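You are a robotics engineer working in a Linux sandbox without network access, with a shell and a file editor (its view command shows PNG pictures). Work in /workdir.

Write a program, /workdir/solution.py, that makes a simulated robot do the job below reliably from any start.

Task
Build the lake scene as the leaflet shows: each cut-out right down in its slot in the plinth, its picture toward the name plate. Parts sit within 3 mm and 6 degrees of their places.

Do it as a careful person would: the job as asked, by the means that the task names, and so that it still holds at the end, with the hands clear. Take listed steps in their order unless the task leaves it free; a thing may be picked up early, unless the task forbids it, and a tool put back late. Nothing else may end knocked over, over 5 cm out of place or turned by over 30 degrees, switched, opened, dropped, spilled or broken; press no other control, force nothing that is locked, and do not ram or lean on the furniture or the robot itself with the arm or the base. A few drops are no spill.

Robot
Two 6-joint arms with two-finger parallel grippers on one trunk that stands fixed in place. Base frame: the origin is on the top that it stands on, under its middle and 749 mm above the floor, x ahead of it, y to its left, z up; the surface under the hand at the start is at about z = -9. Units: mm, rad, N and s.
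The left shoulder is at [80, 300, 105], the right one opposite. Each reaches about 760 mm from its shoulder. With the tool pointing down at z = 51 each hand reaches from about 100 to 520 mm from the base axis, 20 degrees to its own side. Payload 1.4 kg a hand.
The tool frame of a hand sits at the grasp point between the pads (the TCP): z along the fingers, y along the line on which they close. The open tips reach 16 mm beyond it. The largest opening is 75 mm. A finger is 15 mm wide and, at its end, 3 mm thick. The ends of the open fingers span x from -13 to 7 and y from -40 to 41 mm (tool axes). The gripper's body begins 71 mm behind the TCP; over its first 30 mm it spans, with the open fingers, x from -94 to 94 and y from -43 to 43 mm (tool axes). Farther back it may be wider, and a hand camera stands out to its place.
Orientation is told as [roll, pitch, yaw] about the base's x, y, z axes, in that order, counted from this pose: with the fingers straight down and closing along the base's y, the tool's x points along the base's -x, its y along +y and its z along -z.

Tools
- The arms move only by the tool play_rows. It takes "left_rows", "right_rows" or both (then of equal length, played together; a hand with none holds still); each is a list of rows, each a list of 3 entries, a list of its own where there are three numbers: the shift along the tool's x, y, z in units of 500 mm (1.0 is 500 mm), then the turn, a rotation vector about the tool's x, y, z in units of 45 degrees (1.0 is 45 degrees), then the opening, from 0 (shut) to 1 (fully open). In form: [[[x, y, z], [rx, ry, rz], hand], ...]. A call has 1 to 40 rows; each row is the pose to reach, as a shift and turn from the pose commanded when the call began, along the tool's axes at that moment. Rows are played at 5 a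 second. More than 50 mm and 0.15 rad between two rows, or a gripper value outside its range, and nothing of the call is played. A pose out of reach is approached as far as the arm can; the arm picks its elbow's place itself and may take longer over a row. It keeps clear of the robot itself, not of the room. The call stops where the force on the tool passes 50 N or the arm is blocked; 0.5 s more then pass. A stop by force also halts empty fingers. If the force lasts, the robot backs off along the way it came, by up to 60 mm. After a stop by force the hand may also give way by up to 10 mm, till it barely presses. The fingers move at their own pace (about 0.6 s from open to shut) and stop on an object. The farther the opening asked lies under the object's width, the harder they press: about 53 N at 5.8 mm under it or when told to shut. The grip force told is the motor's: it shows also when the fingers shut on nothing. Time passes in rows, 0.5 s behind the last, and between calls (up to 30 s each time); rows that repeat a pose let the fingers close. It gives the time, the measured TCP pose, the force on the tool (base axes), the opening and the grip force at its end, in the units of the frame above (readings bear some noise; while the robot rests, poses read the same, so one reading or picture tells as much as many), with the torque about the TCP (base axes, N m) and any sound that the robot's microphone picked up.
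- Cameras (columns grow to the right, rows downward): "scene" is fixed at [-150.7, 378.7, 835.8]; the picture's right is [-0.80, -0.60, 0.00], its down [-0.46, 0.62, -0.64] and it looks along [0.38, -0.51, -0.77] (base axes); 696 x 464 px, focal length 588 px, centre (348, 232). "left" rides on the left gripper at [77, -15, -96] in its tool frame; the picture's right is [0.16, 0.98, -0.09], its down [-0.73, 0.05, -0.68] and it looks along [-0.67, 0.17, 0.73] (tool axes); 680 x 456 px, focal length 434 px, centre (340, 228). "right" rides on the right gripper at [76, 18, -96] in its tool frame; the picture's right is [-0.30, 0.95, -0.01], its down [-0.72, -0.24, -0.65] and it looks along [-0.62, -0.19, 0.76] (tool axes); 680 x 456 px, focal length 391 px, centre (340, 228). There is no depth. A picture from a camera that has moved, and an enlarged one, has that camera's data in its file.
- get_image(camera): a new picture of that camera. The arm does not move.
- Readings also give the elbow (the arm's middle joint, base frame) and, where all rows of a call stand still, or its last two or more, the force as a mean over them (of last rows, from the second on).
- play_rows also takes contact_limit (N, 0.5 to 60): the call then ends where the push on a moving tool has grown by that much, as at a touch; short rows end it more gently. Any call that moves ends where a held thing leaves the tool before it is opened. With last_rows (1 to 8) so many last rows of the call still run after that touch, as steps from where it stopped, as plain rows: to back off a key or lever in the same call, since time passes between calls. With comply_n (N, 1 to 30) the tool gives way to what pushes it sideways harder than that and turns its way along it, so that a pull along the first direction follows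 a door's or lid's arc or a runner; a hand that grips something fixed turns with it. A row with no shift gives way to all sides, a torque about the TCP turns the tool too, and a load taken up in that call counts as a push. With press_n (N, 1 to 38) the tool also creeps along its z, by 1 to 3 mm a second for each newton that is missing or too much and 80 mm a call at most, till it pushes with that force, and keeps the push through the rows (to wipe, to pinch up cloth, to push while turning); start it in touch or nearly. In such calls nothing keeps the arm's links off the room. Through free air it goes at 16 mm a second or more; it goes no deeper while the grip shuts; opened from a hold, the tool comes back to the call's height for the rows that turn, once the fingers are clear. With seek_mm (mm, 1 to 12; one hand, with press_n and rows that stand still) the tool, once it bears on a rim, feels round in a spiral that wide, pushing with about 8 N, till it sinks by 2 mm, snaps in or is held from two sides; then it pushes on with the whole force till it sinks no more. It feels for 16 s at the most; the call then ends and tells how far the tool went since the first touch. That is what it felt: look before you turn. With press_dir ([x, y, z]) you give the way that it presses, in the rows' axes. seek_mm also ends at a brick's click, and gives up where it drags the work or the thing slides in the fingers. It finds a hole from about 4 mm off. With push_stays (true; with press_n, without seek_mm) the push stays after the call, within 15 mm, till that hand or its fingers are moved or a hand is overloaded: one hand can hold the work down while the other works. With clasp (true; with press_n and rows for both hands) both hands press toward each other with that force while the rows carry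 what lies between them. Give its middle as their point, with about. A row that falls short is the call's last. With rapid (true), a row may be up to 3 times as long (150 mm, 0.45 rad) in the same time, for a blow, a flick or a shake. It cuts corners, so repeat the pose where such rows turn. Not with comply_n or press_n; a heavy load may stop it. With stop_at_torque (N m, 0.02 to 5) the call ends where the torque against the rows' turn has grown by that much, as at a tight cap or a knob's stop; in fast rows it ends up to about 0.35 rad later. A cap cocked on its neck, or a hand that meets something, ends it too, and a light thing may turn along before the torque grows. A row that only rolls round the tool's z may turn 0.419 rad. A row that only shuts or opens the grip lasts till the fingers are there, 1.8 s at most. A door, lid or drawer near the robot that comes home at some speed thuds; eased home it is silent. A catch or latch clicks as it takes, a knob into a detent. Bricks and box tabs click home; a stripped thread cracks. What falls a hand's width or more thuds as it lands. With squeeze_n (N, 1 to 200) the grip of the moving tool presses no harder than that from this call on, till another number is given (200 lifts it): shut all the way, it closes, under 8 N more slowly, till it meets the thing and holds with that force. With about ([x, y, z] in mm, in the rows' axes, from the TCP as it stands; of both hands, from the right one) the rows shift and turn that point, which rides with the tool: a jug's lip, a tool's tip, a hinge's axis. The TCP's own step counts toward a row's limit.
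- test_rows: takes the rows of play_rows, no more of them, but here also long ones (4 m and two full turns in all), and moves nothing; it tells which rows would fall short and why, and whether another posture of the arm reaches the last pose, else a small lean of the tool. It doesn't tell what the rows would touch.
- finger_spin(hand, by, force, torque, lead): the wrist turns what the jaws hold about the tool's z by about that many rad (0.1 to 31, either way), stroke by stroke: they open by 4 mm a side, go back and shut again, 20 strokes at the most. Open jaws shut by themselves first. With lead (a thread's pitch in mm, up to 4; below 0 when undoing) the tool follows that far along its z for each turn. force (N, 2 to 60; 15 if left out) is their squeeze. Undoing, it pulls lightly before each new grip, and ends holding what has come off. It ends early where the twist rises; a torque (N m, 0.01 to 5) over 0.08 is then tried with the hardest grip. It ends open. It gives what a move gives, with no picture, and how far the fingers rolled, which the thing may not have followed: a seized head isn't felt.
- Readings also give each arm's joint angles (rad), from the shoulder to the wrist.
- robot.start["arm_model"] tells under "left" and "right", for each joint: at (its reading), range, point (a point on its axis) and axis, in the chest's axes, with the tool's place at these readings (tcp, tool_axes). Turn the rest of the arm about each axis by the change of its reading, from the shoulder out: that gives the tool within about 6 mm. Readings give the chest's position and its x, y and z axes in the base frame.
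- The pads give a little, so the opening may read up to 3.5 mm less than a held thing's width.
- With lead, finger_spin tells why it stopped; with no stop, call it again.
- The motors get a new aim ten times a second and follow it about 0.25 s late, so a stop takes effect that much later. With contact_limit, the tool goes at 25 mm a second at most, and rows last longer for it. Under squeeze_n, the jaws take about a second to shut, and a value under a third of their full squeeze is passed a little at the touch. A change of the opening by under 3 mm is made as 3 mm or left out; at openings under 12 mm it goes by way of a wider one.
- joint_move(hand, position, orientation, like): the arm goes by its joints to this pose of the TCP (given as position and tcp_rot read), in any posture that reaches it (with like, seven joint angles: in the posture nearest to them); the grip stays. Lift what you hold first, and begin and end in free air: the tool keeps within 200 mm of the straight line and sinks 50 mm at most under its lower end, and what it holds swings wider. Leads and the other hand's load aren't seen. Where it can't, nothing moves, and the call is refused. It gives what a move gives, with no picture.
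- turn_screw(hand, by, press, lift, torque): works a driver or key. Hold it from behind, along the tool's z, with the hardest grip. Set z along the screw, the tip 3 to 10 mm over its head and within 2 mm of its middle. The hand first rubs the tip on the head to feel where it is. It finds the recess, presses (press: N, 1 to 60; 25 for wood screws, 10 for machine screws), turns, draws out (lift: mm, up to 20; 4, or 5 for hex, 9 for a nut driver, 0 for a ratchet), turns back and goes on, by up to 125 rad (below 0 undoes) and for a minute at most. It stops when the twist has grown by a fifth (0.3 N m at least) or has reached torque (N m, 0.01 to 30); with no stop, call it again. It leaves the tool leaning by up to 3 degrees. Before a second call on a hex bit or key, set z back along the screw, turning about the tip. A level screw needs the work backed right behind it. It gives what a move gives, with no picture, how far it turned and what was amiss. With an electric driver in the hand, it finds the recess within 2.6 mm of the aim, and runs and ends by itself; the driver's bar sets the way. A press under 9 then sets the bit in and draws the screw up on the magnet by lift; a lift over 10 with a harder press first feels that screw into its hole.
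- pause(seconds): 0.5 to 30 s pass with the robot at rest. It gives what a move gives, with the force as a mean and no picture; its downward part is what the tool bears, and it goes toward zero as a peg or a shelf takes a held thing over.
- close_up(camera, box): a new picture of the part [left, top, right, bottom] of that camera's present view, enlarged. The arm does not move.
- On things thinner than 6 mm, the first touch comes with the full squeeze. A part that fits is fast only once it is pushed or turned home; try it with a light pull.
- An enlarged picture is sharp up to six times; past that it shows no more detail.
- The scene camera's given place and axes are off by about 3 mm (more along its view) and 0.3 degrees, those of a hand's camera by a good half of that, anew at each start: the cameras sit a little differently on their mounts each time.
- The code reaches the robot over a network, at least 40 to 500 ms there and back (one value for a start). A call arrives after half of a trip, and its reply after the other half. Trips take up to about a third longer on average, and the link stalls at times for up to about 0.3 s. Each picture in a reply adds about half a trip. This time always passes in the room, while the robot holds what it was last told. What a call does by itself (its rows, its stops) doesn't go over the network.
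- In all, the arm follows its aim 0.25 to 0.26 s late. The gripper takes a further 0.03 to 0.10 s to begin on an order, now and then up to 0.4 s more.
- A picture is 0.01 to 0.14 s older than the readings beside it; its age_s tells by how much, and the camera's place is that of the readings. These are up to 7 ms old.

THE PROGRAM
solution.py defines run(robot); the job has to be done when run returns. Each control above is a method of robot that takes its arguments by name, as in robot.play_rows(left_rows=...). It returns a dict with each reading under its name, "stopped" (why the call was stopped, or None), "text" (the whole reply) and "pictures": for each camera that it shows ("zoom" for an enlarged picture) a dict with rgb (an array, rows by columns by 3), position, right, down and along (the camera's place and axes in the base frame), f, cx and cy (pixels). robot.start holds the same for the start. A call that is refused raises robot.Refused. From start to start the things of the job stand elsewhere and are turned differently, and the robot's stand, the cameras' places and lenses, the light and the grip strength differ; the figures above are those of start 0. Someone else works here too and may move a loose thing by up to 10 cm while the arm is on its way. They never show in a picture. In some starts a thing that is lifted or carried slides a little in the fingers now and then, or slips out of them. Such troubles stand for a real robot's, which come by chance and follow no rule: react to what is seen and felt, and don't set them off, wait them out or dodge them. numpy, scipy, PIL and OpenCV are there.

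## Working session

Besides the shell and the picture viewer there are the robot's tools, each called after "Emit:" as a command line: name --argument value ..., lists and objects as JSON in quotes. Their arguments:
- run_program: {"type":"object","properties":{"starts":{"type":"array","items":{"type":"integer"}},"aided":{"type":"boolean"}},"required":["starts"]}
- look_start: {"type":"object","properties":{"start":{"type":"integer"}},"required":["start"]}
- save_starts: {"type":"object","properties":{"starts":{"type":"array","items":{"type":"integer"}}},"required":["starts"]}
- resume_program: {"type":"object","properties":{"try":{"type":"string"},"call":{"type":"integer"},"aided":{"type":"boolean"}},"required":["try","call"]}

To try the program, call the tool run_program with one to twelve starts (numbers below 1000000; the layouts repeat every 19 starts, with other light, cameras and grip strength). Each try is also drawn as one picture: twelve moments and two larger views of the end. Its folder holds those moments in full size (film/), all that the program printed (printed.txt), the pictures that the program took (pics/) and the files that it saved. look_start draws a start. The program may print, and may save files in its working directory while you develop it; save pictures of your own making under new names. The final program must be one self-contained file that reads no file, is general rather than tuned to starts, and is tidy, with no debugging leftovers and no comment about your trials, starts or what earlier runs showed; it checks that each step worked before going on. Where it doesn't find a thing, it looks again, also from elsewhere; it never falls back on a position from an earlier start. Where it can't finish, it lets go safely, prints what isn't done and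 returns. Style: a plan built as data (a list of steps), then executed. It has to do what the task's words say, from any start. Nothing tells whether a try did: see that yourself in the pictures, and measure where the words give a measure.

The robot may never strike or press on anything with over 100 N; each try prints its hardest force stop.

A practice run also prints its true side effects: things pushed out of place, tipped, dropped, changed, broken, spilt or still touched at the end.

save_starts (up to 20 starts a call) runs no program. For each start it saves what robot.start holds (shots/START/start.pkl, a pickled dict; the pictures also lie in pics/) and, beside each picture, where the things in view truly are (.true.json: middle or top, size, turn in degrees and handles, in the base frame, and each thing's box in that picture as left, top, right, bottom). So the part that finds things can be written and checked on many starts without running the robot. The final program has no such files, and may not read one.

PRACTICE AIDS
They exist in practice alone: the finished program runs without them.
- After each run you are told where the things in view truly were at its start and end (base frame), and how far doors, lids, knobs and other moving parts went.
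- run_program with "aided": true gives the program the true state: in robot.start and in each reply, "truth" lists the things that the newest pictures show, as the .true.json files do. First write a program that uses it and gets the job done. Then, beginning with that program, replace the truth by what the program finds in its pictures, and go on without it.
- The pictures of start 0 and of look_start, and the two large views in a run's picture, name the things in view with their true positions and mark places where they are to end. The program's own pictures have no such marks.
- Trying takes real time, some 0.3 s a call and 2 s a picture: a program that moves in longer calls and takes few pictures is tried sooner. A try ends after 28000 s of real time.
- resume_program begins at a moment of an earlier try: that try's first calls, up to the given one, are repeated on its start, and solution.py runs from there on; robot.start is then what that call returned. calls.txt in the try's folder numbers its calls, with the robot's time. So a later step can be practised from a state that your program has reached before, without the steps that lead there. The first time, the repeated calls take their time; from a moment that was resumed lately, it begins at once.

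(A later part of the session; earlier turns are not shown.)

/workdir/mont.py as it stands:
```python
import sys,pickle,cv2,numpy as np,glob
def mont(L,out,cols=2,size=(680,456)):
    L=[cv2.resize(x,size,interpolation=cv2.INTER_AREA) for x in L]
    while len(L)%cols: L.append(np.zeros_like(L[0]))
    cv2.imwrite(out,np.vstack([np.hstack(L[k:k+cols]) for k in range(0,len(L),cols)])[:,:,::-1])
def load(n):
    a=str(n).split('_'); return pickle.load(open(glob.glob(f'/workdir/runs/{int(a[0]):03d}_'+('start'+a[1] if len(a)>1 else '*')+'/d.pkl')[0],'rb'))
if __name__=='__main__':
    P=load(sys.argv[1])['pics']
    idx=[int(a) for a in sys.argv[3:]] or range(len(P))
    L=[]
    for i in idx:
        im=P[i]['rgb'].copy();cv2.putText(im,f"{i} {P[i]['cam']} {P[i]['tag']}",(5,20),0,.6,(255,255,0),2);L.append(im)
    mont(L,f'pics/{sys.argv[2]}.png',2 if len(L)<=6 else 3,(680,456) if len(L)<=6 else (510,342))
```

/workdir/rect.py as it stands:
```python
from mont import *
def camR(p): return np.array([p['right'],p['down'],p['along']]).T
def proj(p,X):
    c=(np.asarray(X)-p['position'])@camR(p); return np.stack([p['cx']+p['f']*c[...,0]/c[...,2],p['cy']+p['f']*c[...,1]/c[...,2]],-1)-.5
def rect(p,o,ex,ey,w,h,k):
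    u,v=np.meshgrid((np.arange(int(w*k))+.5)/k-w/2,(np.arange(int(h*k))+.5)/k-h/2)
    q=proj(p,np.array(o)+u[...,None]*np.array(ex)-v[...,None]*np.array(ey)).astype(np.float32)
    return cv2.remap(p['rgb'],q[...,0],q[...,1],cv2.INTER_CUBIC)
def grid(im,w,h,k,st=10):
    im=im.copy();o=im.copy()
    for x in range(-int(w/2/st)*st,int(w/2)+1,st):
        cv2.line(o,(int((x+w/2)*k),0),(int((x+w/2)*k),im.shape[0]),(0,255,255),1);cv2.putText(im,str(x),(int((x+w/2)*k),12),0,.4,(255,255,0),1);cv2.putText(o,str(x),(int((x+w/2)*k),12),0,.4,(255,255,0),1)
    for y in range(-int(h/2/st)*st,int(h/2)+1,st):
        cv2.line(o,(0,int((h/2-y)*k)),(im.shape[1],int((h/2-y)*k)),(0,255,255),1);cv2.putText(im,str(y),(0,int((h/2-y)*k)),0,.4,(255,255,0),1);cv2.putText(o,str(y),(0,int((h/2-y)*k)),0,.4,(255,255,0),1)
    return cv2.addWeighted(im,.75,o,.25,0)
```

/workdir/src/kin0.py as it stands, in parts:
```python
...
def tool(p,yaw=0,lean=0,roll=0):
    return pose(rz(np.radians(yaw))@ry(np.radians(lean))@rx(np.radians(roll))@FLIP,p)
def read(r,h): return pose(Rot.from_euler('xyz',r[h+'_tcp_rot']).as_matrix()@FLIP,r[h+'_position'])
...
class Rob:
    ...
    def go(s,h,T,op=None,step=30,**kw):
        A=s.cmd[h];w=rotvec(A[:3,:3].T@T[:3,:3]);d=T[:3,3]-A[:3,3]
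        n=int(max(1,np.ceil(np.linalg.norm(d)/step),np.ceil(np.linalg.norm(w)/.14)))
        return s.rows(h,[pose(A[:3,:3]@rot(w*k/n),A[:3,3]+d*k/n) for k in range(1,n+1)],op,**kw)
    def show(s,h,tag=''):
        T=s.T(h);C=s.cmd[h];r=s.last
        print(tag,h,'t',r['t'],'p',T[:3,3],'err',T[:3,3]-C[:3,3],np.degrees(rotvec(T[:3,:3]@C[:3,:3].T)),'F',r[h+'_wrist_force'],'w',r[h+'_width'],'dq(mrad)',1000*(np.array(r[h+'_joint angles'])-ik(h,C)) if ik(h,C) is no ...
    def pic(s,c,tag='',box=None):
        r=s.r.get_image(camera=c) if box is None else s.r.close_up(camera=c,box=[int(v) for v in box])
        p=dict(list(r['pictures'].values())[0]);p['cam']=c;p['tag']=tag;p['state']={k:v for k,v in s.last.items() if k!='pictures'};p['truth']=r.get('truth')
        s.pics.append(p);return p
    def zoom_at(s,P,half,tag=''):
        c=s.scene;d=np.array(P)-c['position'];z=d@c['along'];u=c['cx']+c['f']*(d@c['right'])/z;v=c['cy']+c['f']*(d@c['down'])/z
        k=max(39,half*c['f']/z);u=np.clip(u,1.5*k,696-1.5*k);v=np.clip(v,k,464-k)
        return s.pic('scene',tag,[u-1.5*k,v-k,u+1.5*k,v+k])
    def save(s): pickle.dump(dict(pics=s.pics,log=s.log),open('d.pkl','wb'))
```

View /workdir/pics/a.png

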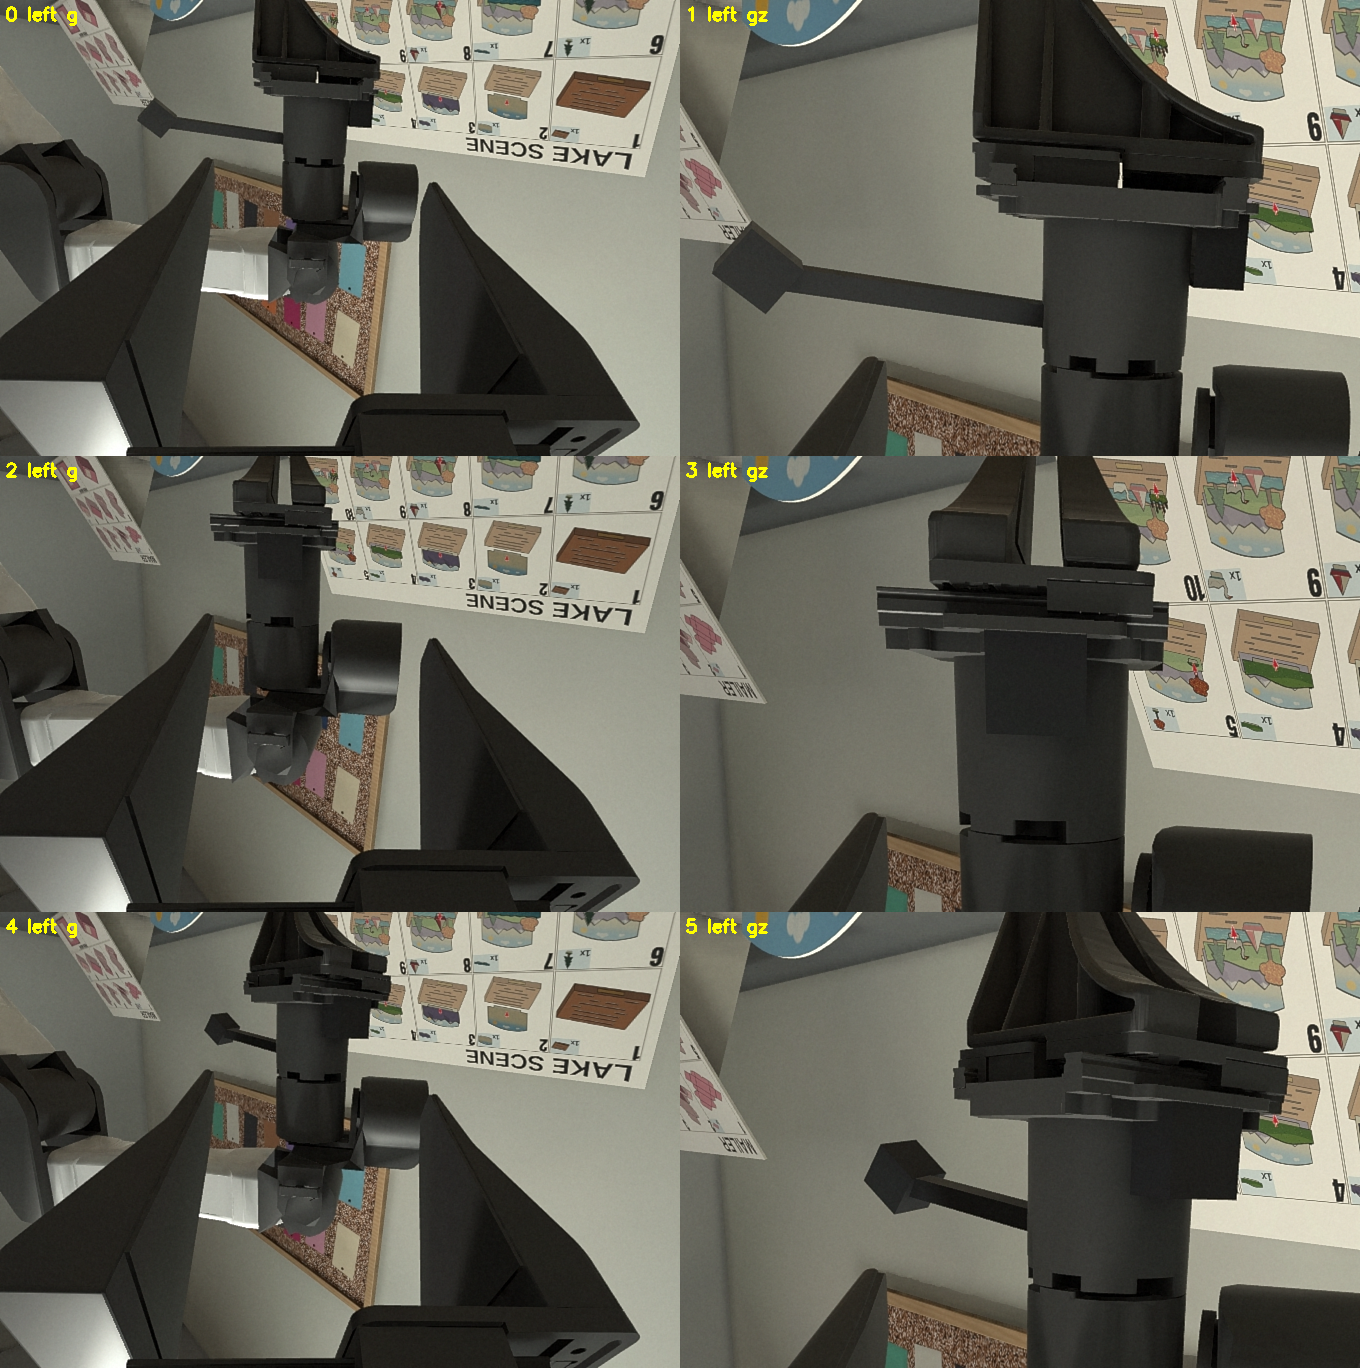

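View /workdir/pics/b.png

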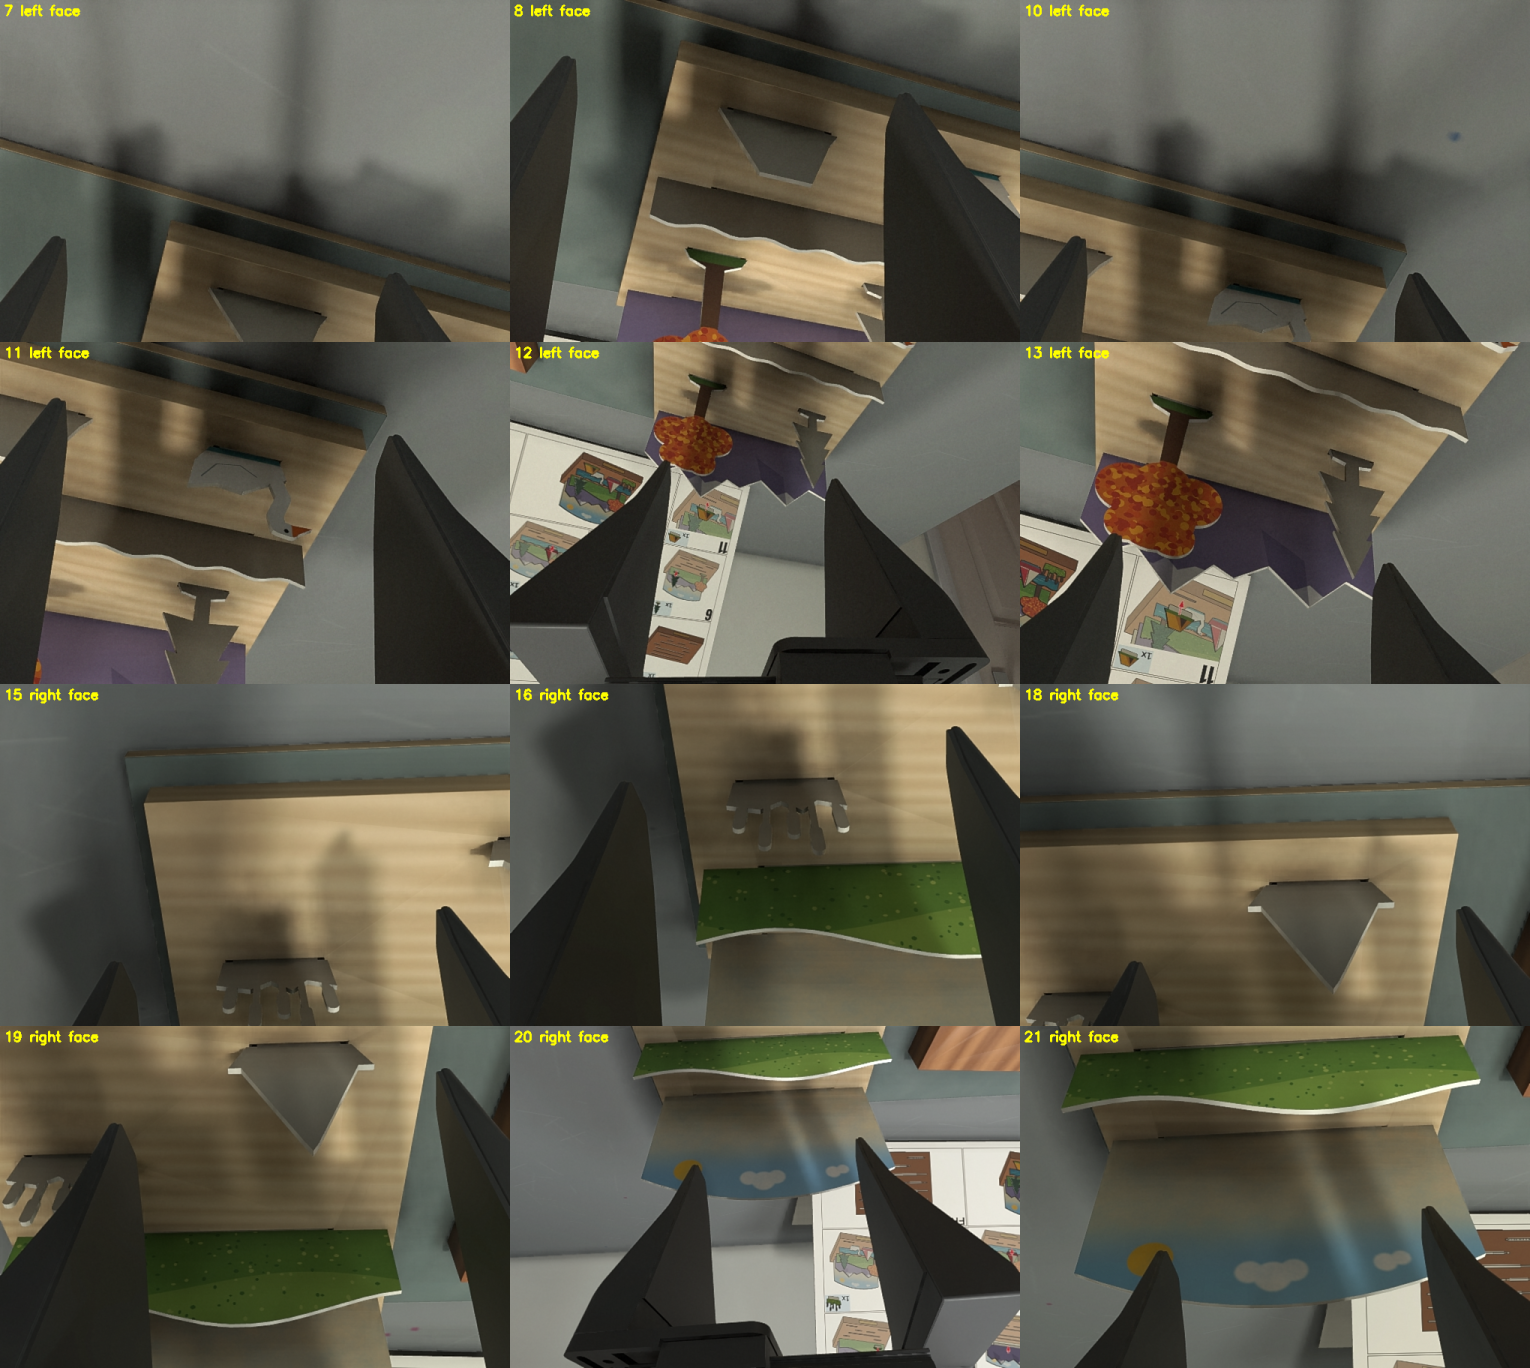

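```bash
cd /workdir; cat > src/e4.py <<'E'
def run(robot):
    R=Rob(robot);R.scene=robot.start['pictures']['scene']
    R.go('left',tool([280,300,170]));R.go('right',tool([280,-300,175]))
    R.go('left',tool([280,300,230],0,-40));R.go('left',tool([240,170,200],-60,-62));R.show('left')
    R.go('right',tool([300,-100,165],40),op=6)
    for yaw in (25,115):
        R.go('right',tool([290,-80,160],yaw),op=6);R.show('right');p=R.pic('left','g')
        d=np.array([290,-80,195])-p['position'];z=d@p['along'];u=340+p['f']*d@p['right']/z;v=228+p['f']*d@p['down']/z
        print(u,v);v=np.clip(v,100,350)
        R.pic('left','gz',[u-150,v-100,u+150,v+100])
    R.go('right',tool([300,-100,165],40),op=75);R.go('right',tool([280,-300,175]))
    R.go('left',tool([280,300,230],0,-40));R.go('left',tool([380,400,330],20,-60))
    R.go('right',tool([280,-300,230],0,-40));R.go('right',tool([380,-600,330],-40,-60))
    for x in R.pic('scene','all')['truth']:
        if 'cut' in x['name']: R.zoom_at(x['centre'],max(x['size'])*.5,x['name'].split()[0])
    R.save()
E
cat src/kin0.py src/e4.py > solution.py
```

```text
(no output)
```

Emit:
run_program --starts '[13,6]' --aided true

```text
start 13: the program ran to its end; ended at 35 s after 28 calls; force stops 0; side effects: none; picture: runs/008_start13/film.png
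truly, at the start (base frame, mm): slotted plinth middle [268.0, -57.0, 18.0], turned -104.0 degrees; sky cut-out middle [339.0, -310.0, 69.0], turned -96.0 degrees; mountain cut-out middle [380.0, 128.0, 54.0], turned 84.0 degrees; hill cut-out middle [292.0, -306.0, 38.0], turned 84.0 degrees; maple cut-out middle [332.0, 87.0, 58.0], turned -96.0 degrees; pine cut-out middle [340.0, 179.0, 54.0], turned 84.0 degrees; lake cut-out middle [291.0, 137.0, 26.0], turned 84.0 degrees; swan cut-out middle [250.0, 184.0, 33.0], turned -96.0 degrees; reed cut-out middle [243.0, -348.0, 33.0], turned 84.0 degrees; tent cut-out middle [242.0, 99.0, 29.0], turned 84.0 degrees; lake scene work board middle [292.0, -84.0, 8.0], turned -96.0 degrees; lake scene leaflet middle [573.0, -5.0, 129.0], turned -110.0 degrees
truly, at the end (base frame, mm): slotted plinth middle [268.0, -57.0, 18.0], turned -104.0 degrees; sky cut-out middle [339.0, -310.0, 69.0], turned -96.0 degrees; mountain cut-out middle [380.0, 128.0, 54.0], turned 84.0 degrees; hill cut-out middle [292.0, -306.0, 38.0], turned 84.0 degrees; maple cut-out middle [332.0, 87.0, 58.0], turned -96.0 degrees; pine cut-out middle [340.0, 179.0, 54.0], turned 84.0 degrees; lake cut-out middle [291.0, 137.0, 26.0], turned 84.0 degrees; boat cut-out middle [207.0, -255.0, 43.0], turned 84.0 degrees; swan cut-out middle [250.0, 184.0, 33.0], turned -96.0 degrees; reed cut-out middle [243.0, -348.0, 33.0], turned 84.0 degrees; tent cut-out middle [242.0, 99.0, 29.0], turned 84.0 degrees; label feeder middle [66.0, -756.0, 34.0], turned -96.0 degrees
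 left t 7.6 p [239.4 170.1 199.7] err [-0.6  0.1 -0.3] [0.08 0.33 0.36] F [-1.1, -0.6, 1.9] w 75.0 dq(mrad) [ 2.23 -1.06  0.    0.12  1.76  7.08  8.03]
 right t 11.1 p [290.9 -79.9 160.7] err [0.9 0.1 0.7] [ 0.05 -0.1   0.27] F [0.1, 0.6, 0.5] w 6.2 dq(mrad) [-0.87  2.43  0.   -7.45  2.42  0.2  -6.54]
233.88375775011144 169.31514459219684
 right t 15.1 p [289.  -80.9 159.3] err [-1.  -0.9 -0.7] [-0.12  0.26 -0.29] F [3.7, 3.3, 3.1] w 6.2 dq(mrad) [-1.16 -1.23  0.    4.25  2.38 -1.8   4.97]
233.93242243473134 169.31514459219684

start 6: the program ran to its end; ended at 27 s after 27 calls; force stops 0; side effects: none; picture: runs/008_start6/film.png
truly, at the start (base frame, mm): slotted plinth middle [323.0, 46.0, 21.0], turned -104.0 degrees; sky cut-out middle [368.0, -184.0, 73.0], turned -96.0 degrees; mountain cut-out middle [320.0, -178.0, 58.0], turned 84.0 degrees; hill cut-out middle [415.0, 261.0, 42.0], turned 84.0 degrees; maple cut-out middle [367.0, 220.0, 62.0], turned -96.0 degrees; pine cut-out middle [375.0, 314.0, 58.0], turned 84.0 degrees; lake cut-out middle [324.0, 271.0, 29.0], turned 84.0 degrees; boat cut-out middle [234.0, -126.0, 47.0], turned 84.0 degrees; swan cut-out middle [283.0, 320.0, 37.0], turned -96.0 degrees; reed cut-out middle [269.0, -221.0, 37.0], turned 84.0 degrees; tent cut-out middle [274.0, 234.0, 32.0], turned 84.0 degrees; lake scene leaflet middle [597.0, 114.0, 137.0], turned -100.0 degrees; mat cleaner bottle middle [277.0, 525.0, 69.0], turned 154.0 degrees; lake scene work board middle [322.0, 46.0, 11.0], turned -96.0 degrees; gold mist bottle middle [153.0, 500.0, 69.0], turned 153.0 degrees
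truly, at the end (base frame, mm): slotted plinth middle [323.0, 46.0, 21.0], turned -104.0 degrees; sky cut-out middle [368.0, -184.0, 73.0], turned -96.0 degrees; mountain cut-out middle [320.0, -178.0, 58.0], turned 84.0 degrees; hill cut-out middle [415.0, 261.0, 42.0], turned 84.0 degrees; maple cut-out middle [367.0, 220.0, 62.0], turned -96.0 degrees; pine cut-out middle [375.0, 314.0, 58.0], turned 84.0 degrees; lake cut-out middle [324.0, 271.0, 29.0], turned 84.0 degrees; boat cut-out middle [234.0, -126.0, 47.0], turned 84.0 degrees; swan cut-out middle [283.0, 320.0, 37.0], turned -96.0 degrees; tent cut-out middle [274.0, 234.0, 32.0], turned 84.0 degrees; mat cleaner bottle middle [277.0, 525.0, 69.0], turned 154.0 degrees; gold mist bottle middle [153.0, 500.0, 69.0], turned 153.0 degrees; label feeder middle [87.0, -622.0, 37.0], turned -96.0 degrees; lake scene leaflet middle [597.0, 114.0, 137.0], turned -100.0 degrees
 left t 6.8 p [239.1 169.4 199.4] err [-0.9 -0.6 -0.6] [0.04 0.18 0.16] F [0.9, 0.7, 2.2] w 74.9 dq(mrad) [ 7.23 -5.06  0.    4.12 -3.24  7.08  8.03]
 right t 9.8 p [290.2 -80.8 160. ] err [ 0.2 -0.8  0. ] [-0.1   0.21  0.21] F [-3.7, -3.5, -2.8] w 5.9 dq(mrad) [-2.87  1.43  0.   -0.45  2.42 -1.8  -6.54]
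220.10965149440457 142.07784973269088
 right t 12.9 p [289.7 -80.6 159.6] err [-0.3 -0.6 -0.4] [ 0.01  0.26 -0.06] F [-1.9, -2.2, -1.6] w 5.9 dq(mrad) [-1.16 -1.23  0.    2.25  0.38 -3.8  -0.03]
220.1463982815619 142.09249618952424
```

```bash
cd /workdir; python3 - <<'E'
from rect import *
exec(open('src/kin0.py').read())
P=load('8_13')['pics']
L=[]
for i,ax in((1,0),(3,1)):
    T=read(P[i]['state'],'right')
    L.append(grid(cv2.convertScaleAbs(rect(P[i],T[:3,3]-40*T[:3,2]-(40*T[:3,0] if ax==0 else 0),T[:3,ax],-T[:3,2],140,150,5),alpha=1.8),140,150,5))
cv2.imwrite('pics/a.png',np.hstack(L)[:,:,::-1])
Q=P[4:]+load('8_6')['pics'][4:]
L=[]
for p in Q:
    im=p['rgb'].copy();cv2.putText(im,p['tag'],(5,40),0,1.5,(255,255,0),3);L.append(im)
mont(L,'pics/b.png',5,(300,200))
E
```

```text
(no output)
```

View /workdir/pics/a.png

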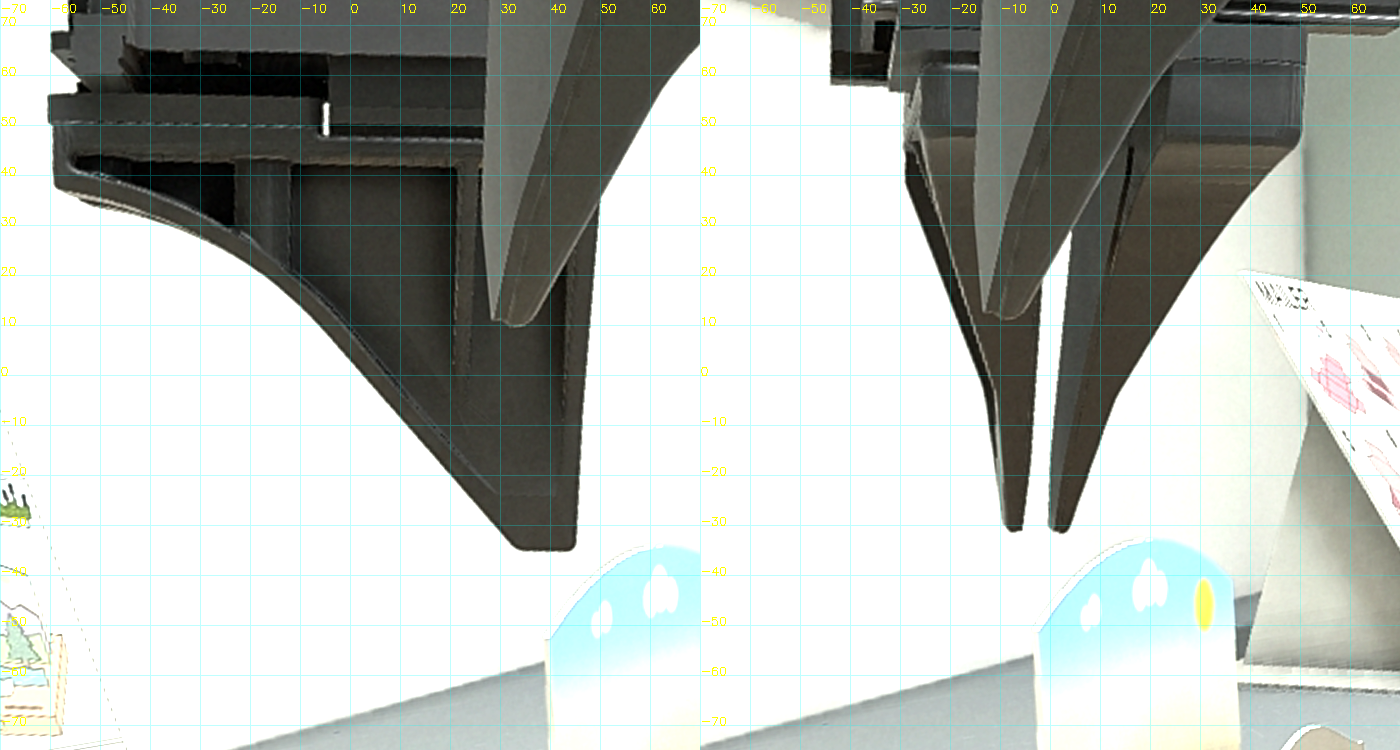

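View /workdir/pics/b.png

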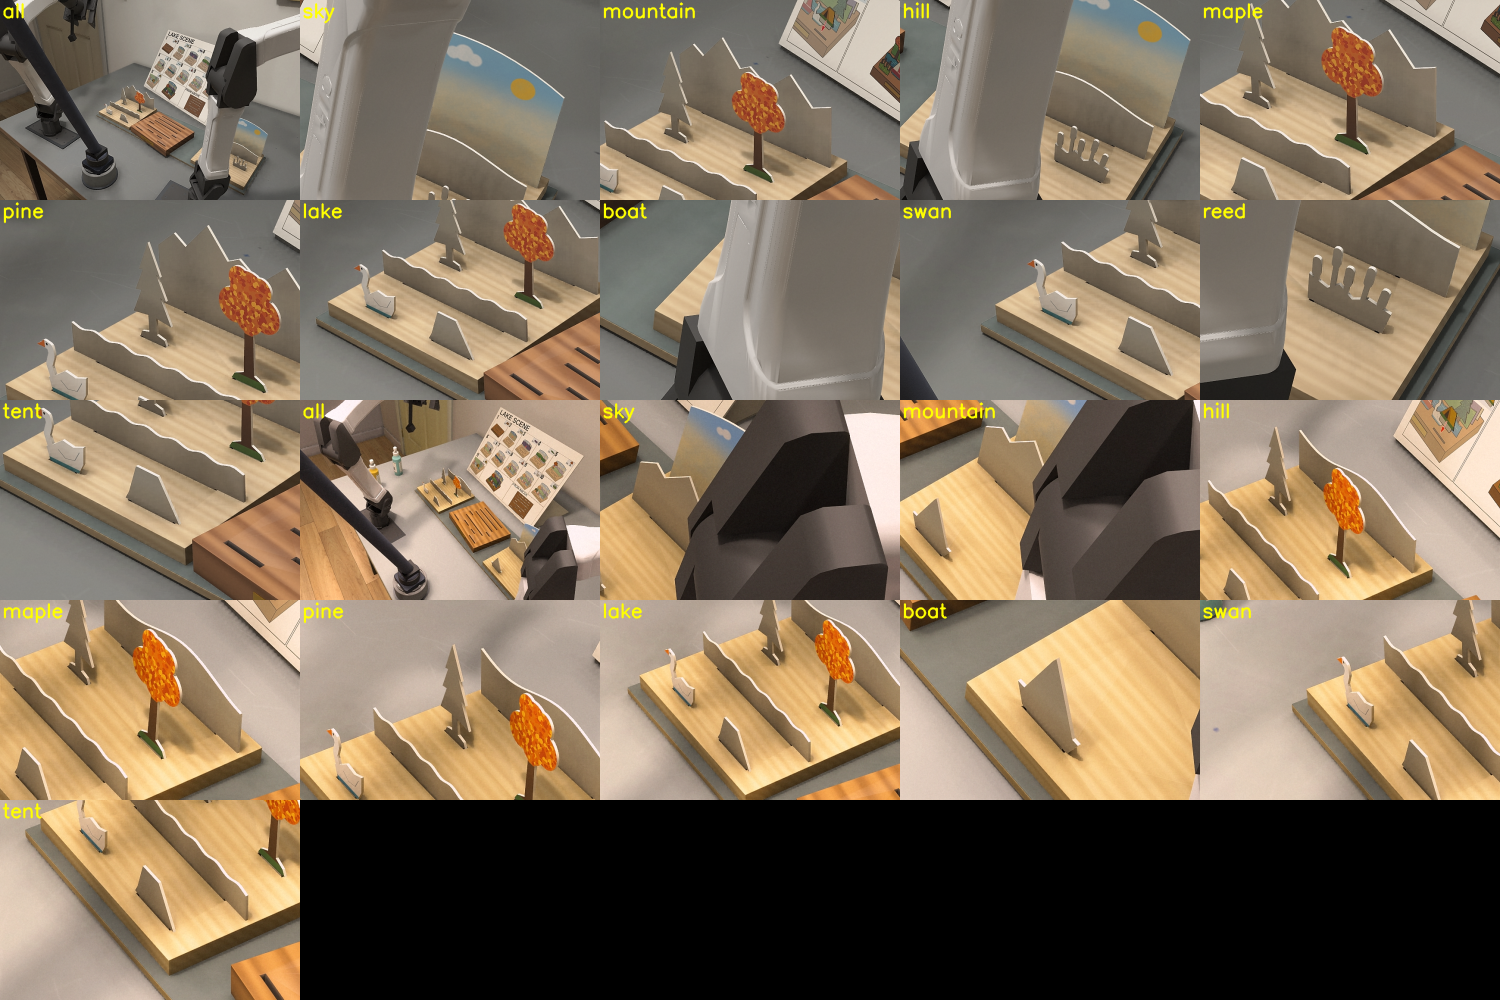

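```bash
cd /workdir; cat > trace.py <<'E'
from rect import *
def card_rect(p,name,s,W,H,k,off=(0,0),flat=None):
    t=[x for x in p['truth'] if x['name']==name+' cut-out'][0]
    a=np.radians(t['yaw']);ex=np.array([np.cos(a),np.sin(a),0]);ez=np.array([0,0,1.])
    if flat: ez=flat*np.array([-ex[1],ex[0],0])
    return rect(p,np.array(t['centre'])+off[0]*ex+off[1]*ez,ex*s,ez*s,W,H,k)
if __name__=='__main__':
    A=load('6_13')['pics'];B=load('8_13')['pics'];C=load('8_6')['pics'];D=load(5)['pics'];E=load('6_4')['pics']
    g=lambda P,n:[p for p in P if p['tag']==n][0]
    s13=627.3/670;s6=637/670
    L=[grid(card_rect(g(P,n),n,s,76,90,6.5),76,90,6.5) for P,n,s in((A,'swan',s13),(A,'tent',s13),(C,'boat',s6))]
    M=[grid(card_rect(g(P,n),n,s,76,90,6.5),76,90,6.5) for P,n,s in((E,'swan',1),(E,'tent',1),(A,'reed',s13))]
    cv2.imwrite('pics/a.png',np.vstack([np.hstack(L),np.hstack(M)])[:,:,::-1])
    L=[grid(card_rect(g(P,n),n,s,200,150,3.8),200,150,3.8) for P,n,s in((A,'sky',s13),(A,'hill',s13),(B,'mountain',s13),(E,'mountain',1))]
    cv2.imwrite('pics/b.png',np.vstack([np.hstack(L[:2]),np.hstack(L[2:])])[:,:,::-1])
E
python3 trace.py
```

```text
(no output)
```

View /workdir/pics/a.png

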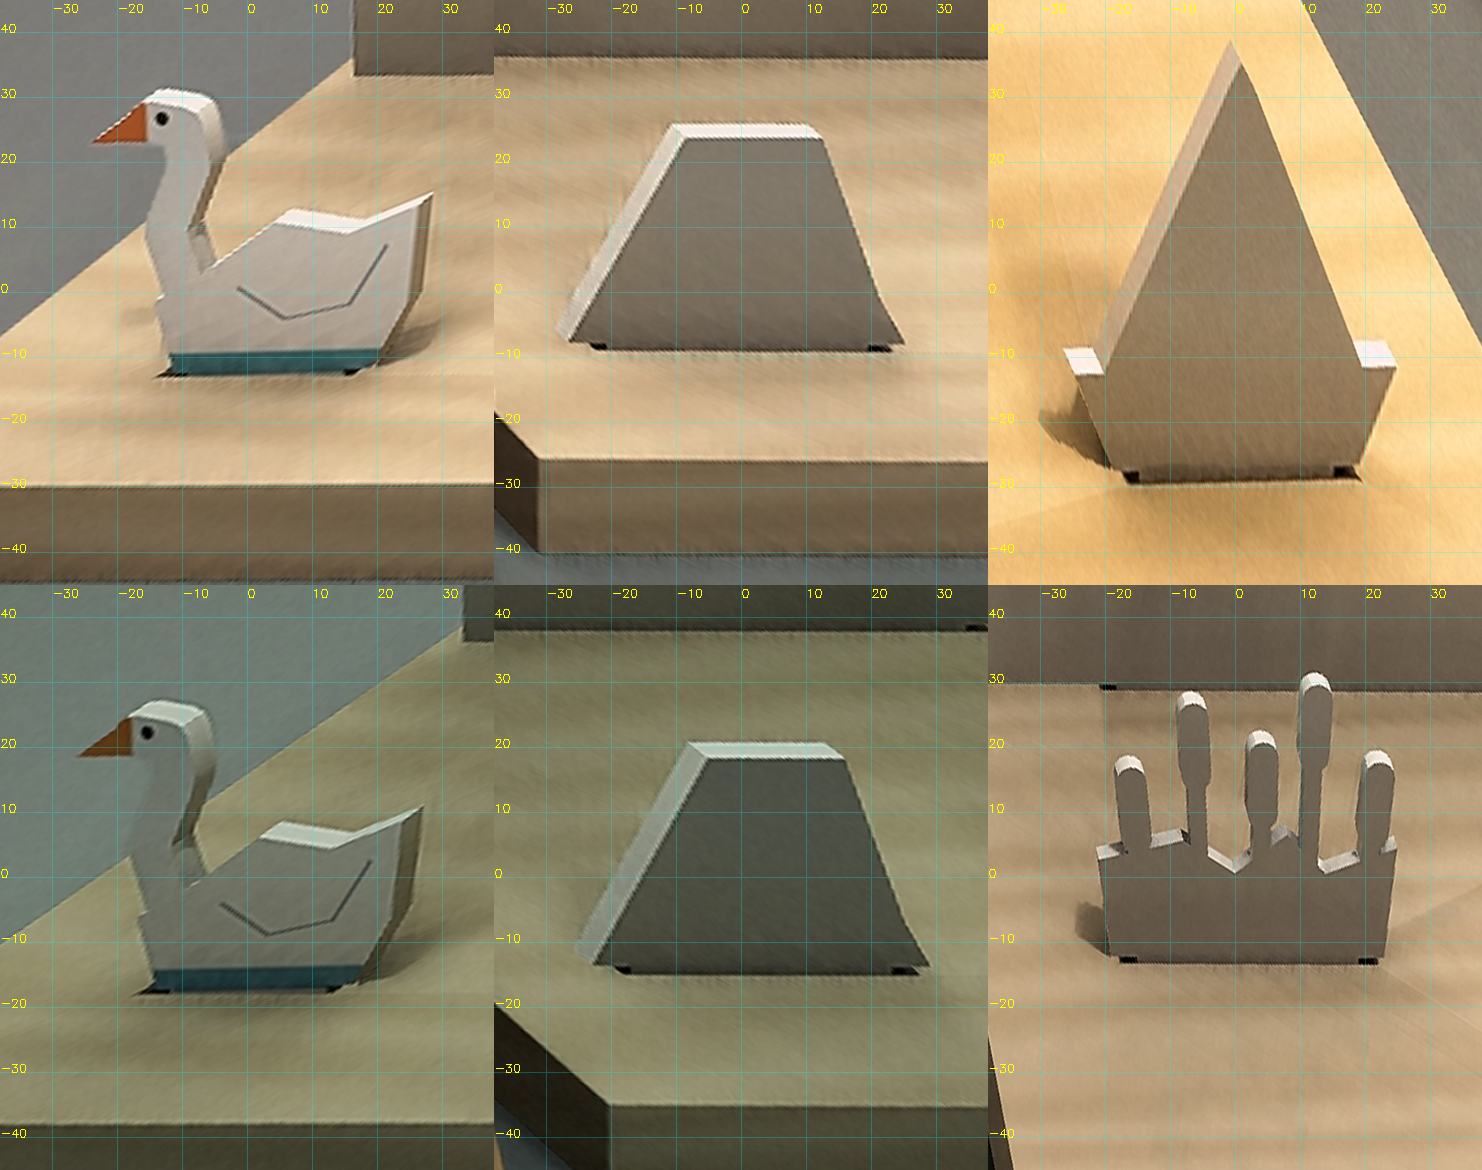

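View /workdir/pics/b.png

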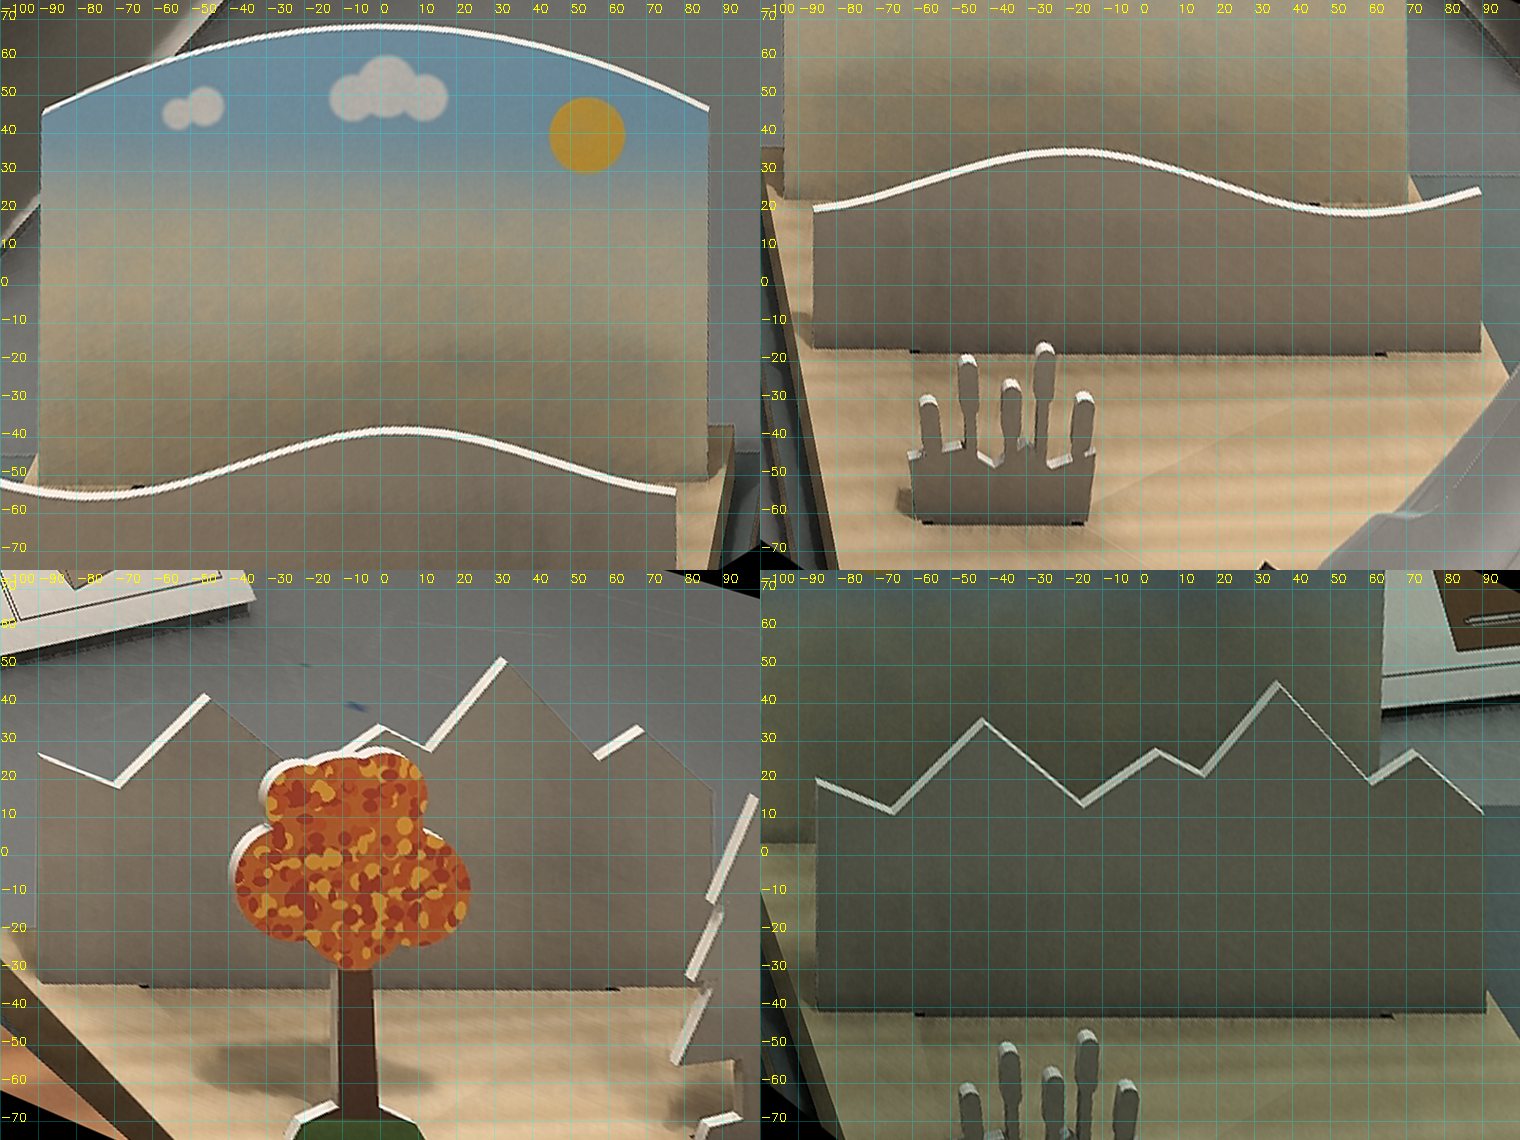

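```bash
cd /workdir; python3 - <<'E'
from trace import *
import importlib.util
E
mv trace.py trc.py; python3 - <<'E'
from trc import *
D=load(5)['pics'];s=.997/1.008
L=[]
for i,n,W,H,fl in((16,'maple',90,140,1),(25,'pine',70,140,1),(79,'reed',80,140,1)):
    L.append(grid(card_rect(D[i],n,s,W,H,6,flat=fl),W,H,6))
a=np.hstack(L);b=grid(card_rect(D[61],'lake',s,240,70,6,flat=-1),240,70,6)
cv2.imwrite('pics/a.png',np.vstack([a,b])[:,:,::-1])
L=[]
for i,c in ((98,[283,150,18]),(99,[283,-320,18])):
    L.append(grid(rect(D[i],c,np.array([0,-s,0]),np.array([s,0,0]),220,230,3.4),220,230,3.4))
a=np.radians(-95);ex=np.array([np.cos(a),np.sin(a),0])*s;ey=np.array([-ex[1],ex[0],0])
M=[grid(rect(D[i],np.array([316,-87,18])+k*ex,ex,ey,220,230,3.4),220,230,3.4) for i,k in((2,-235),(3,235))]
cv2.imwrite('pics/b.png',np.vstack([np.hstack(L),np.hstack(M)])[:,:,::-1])
E
```

```text
(no output)
```

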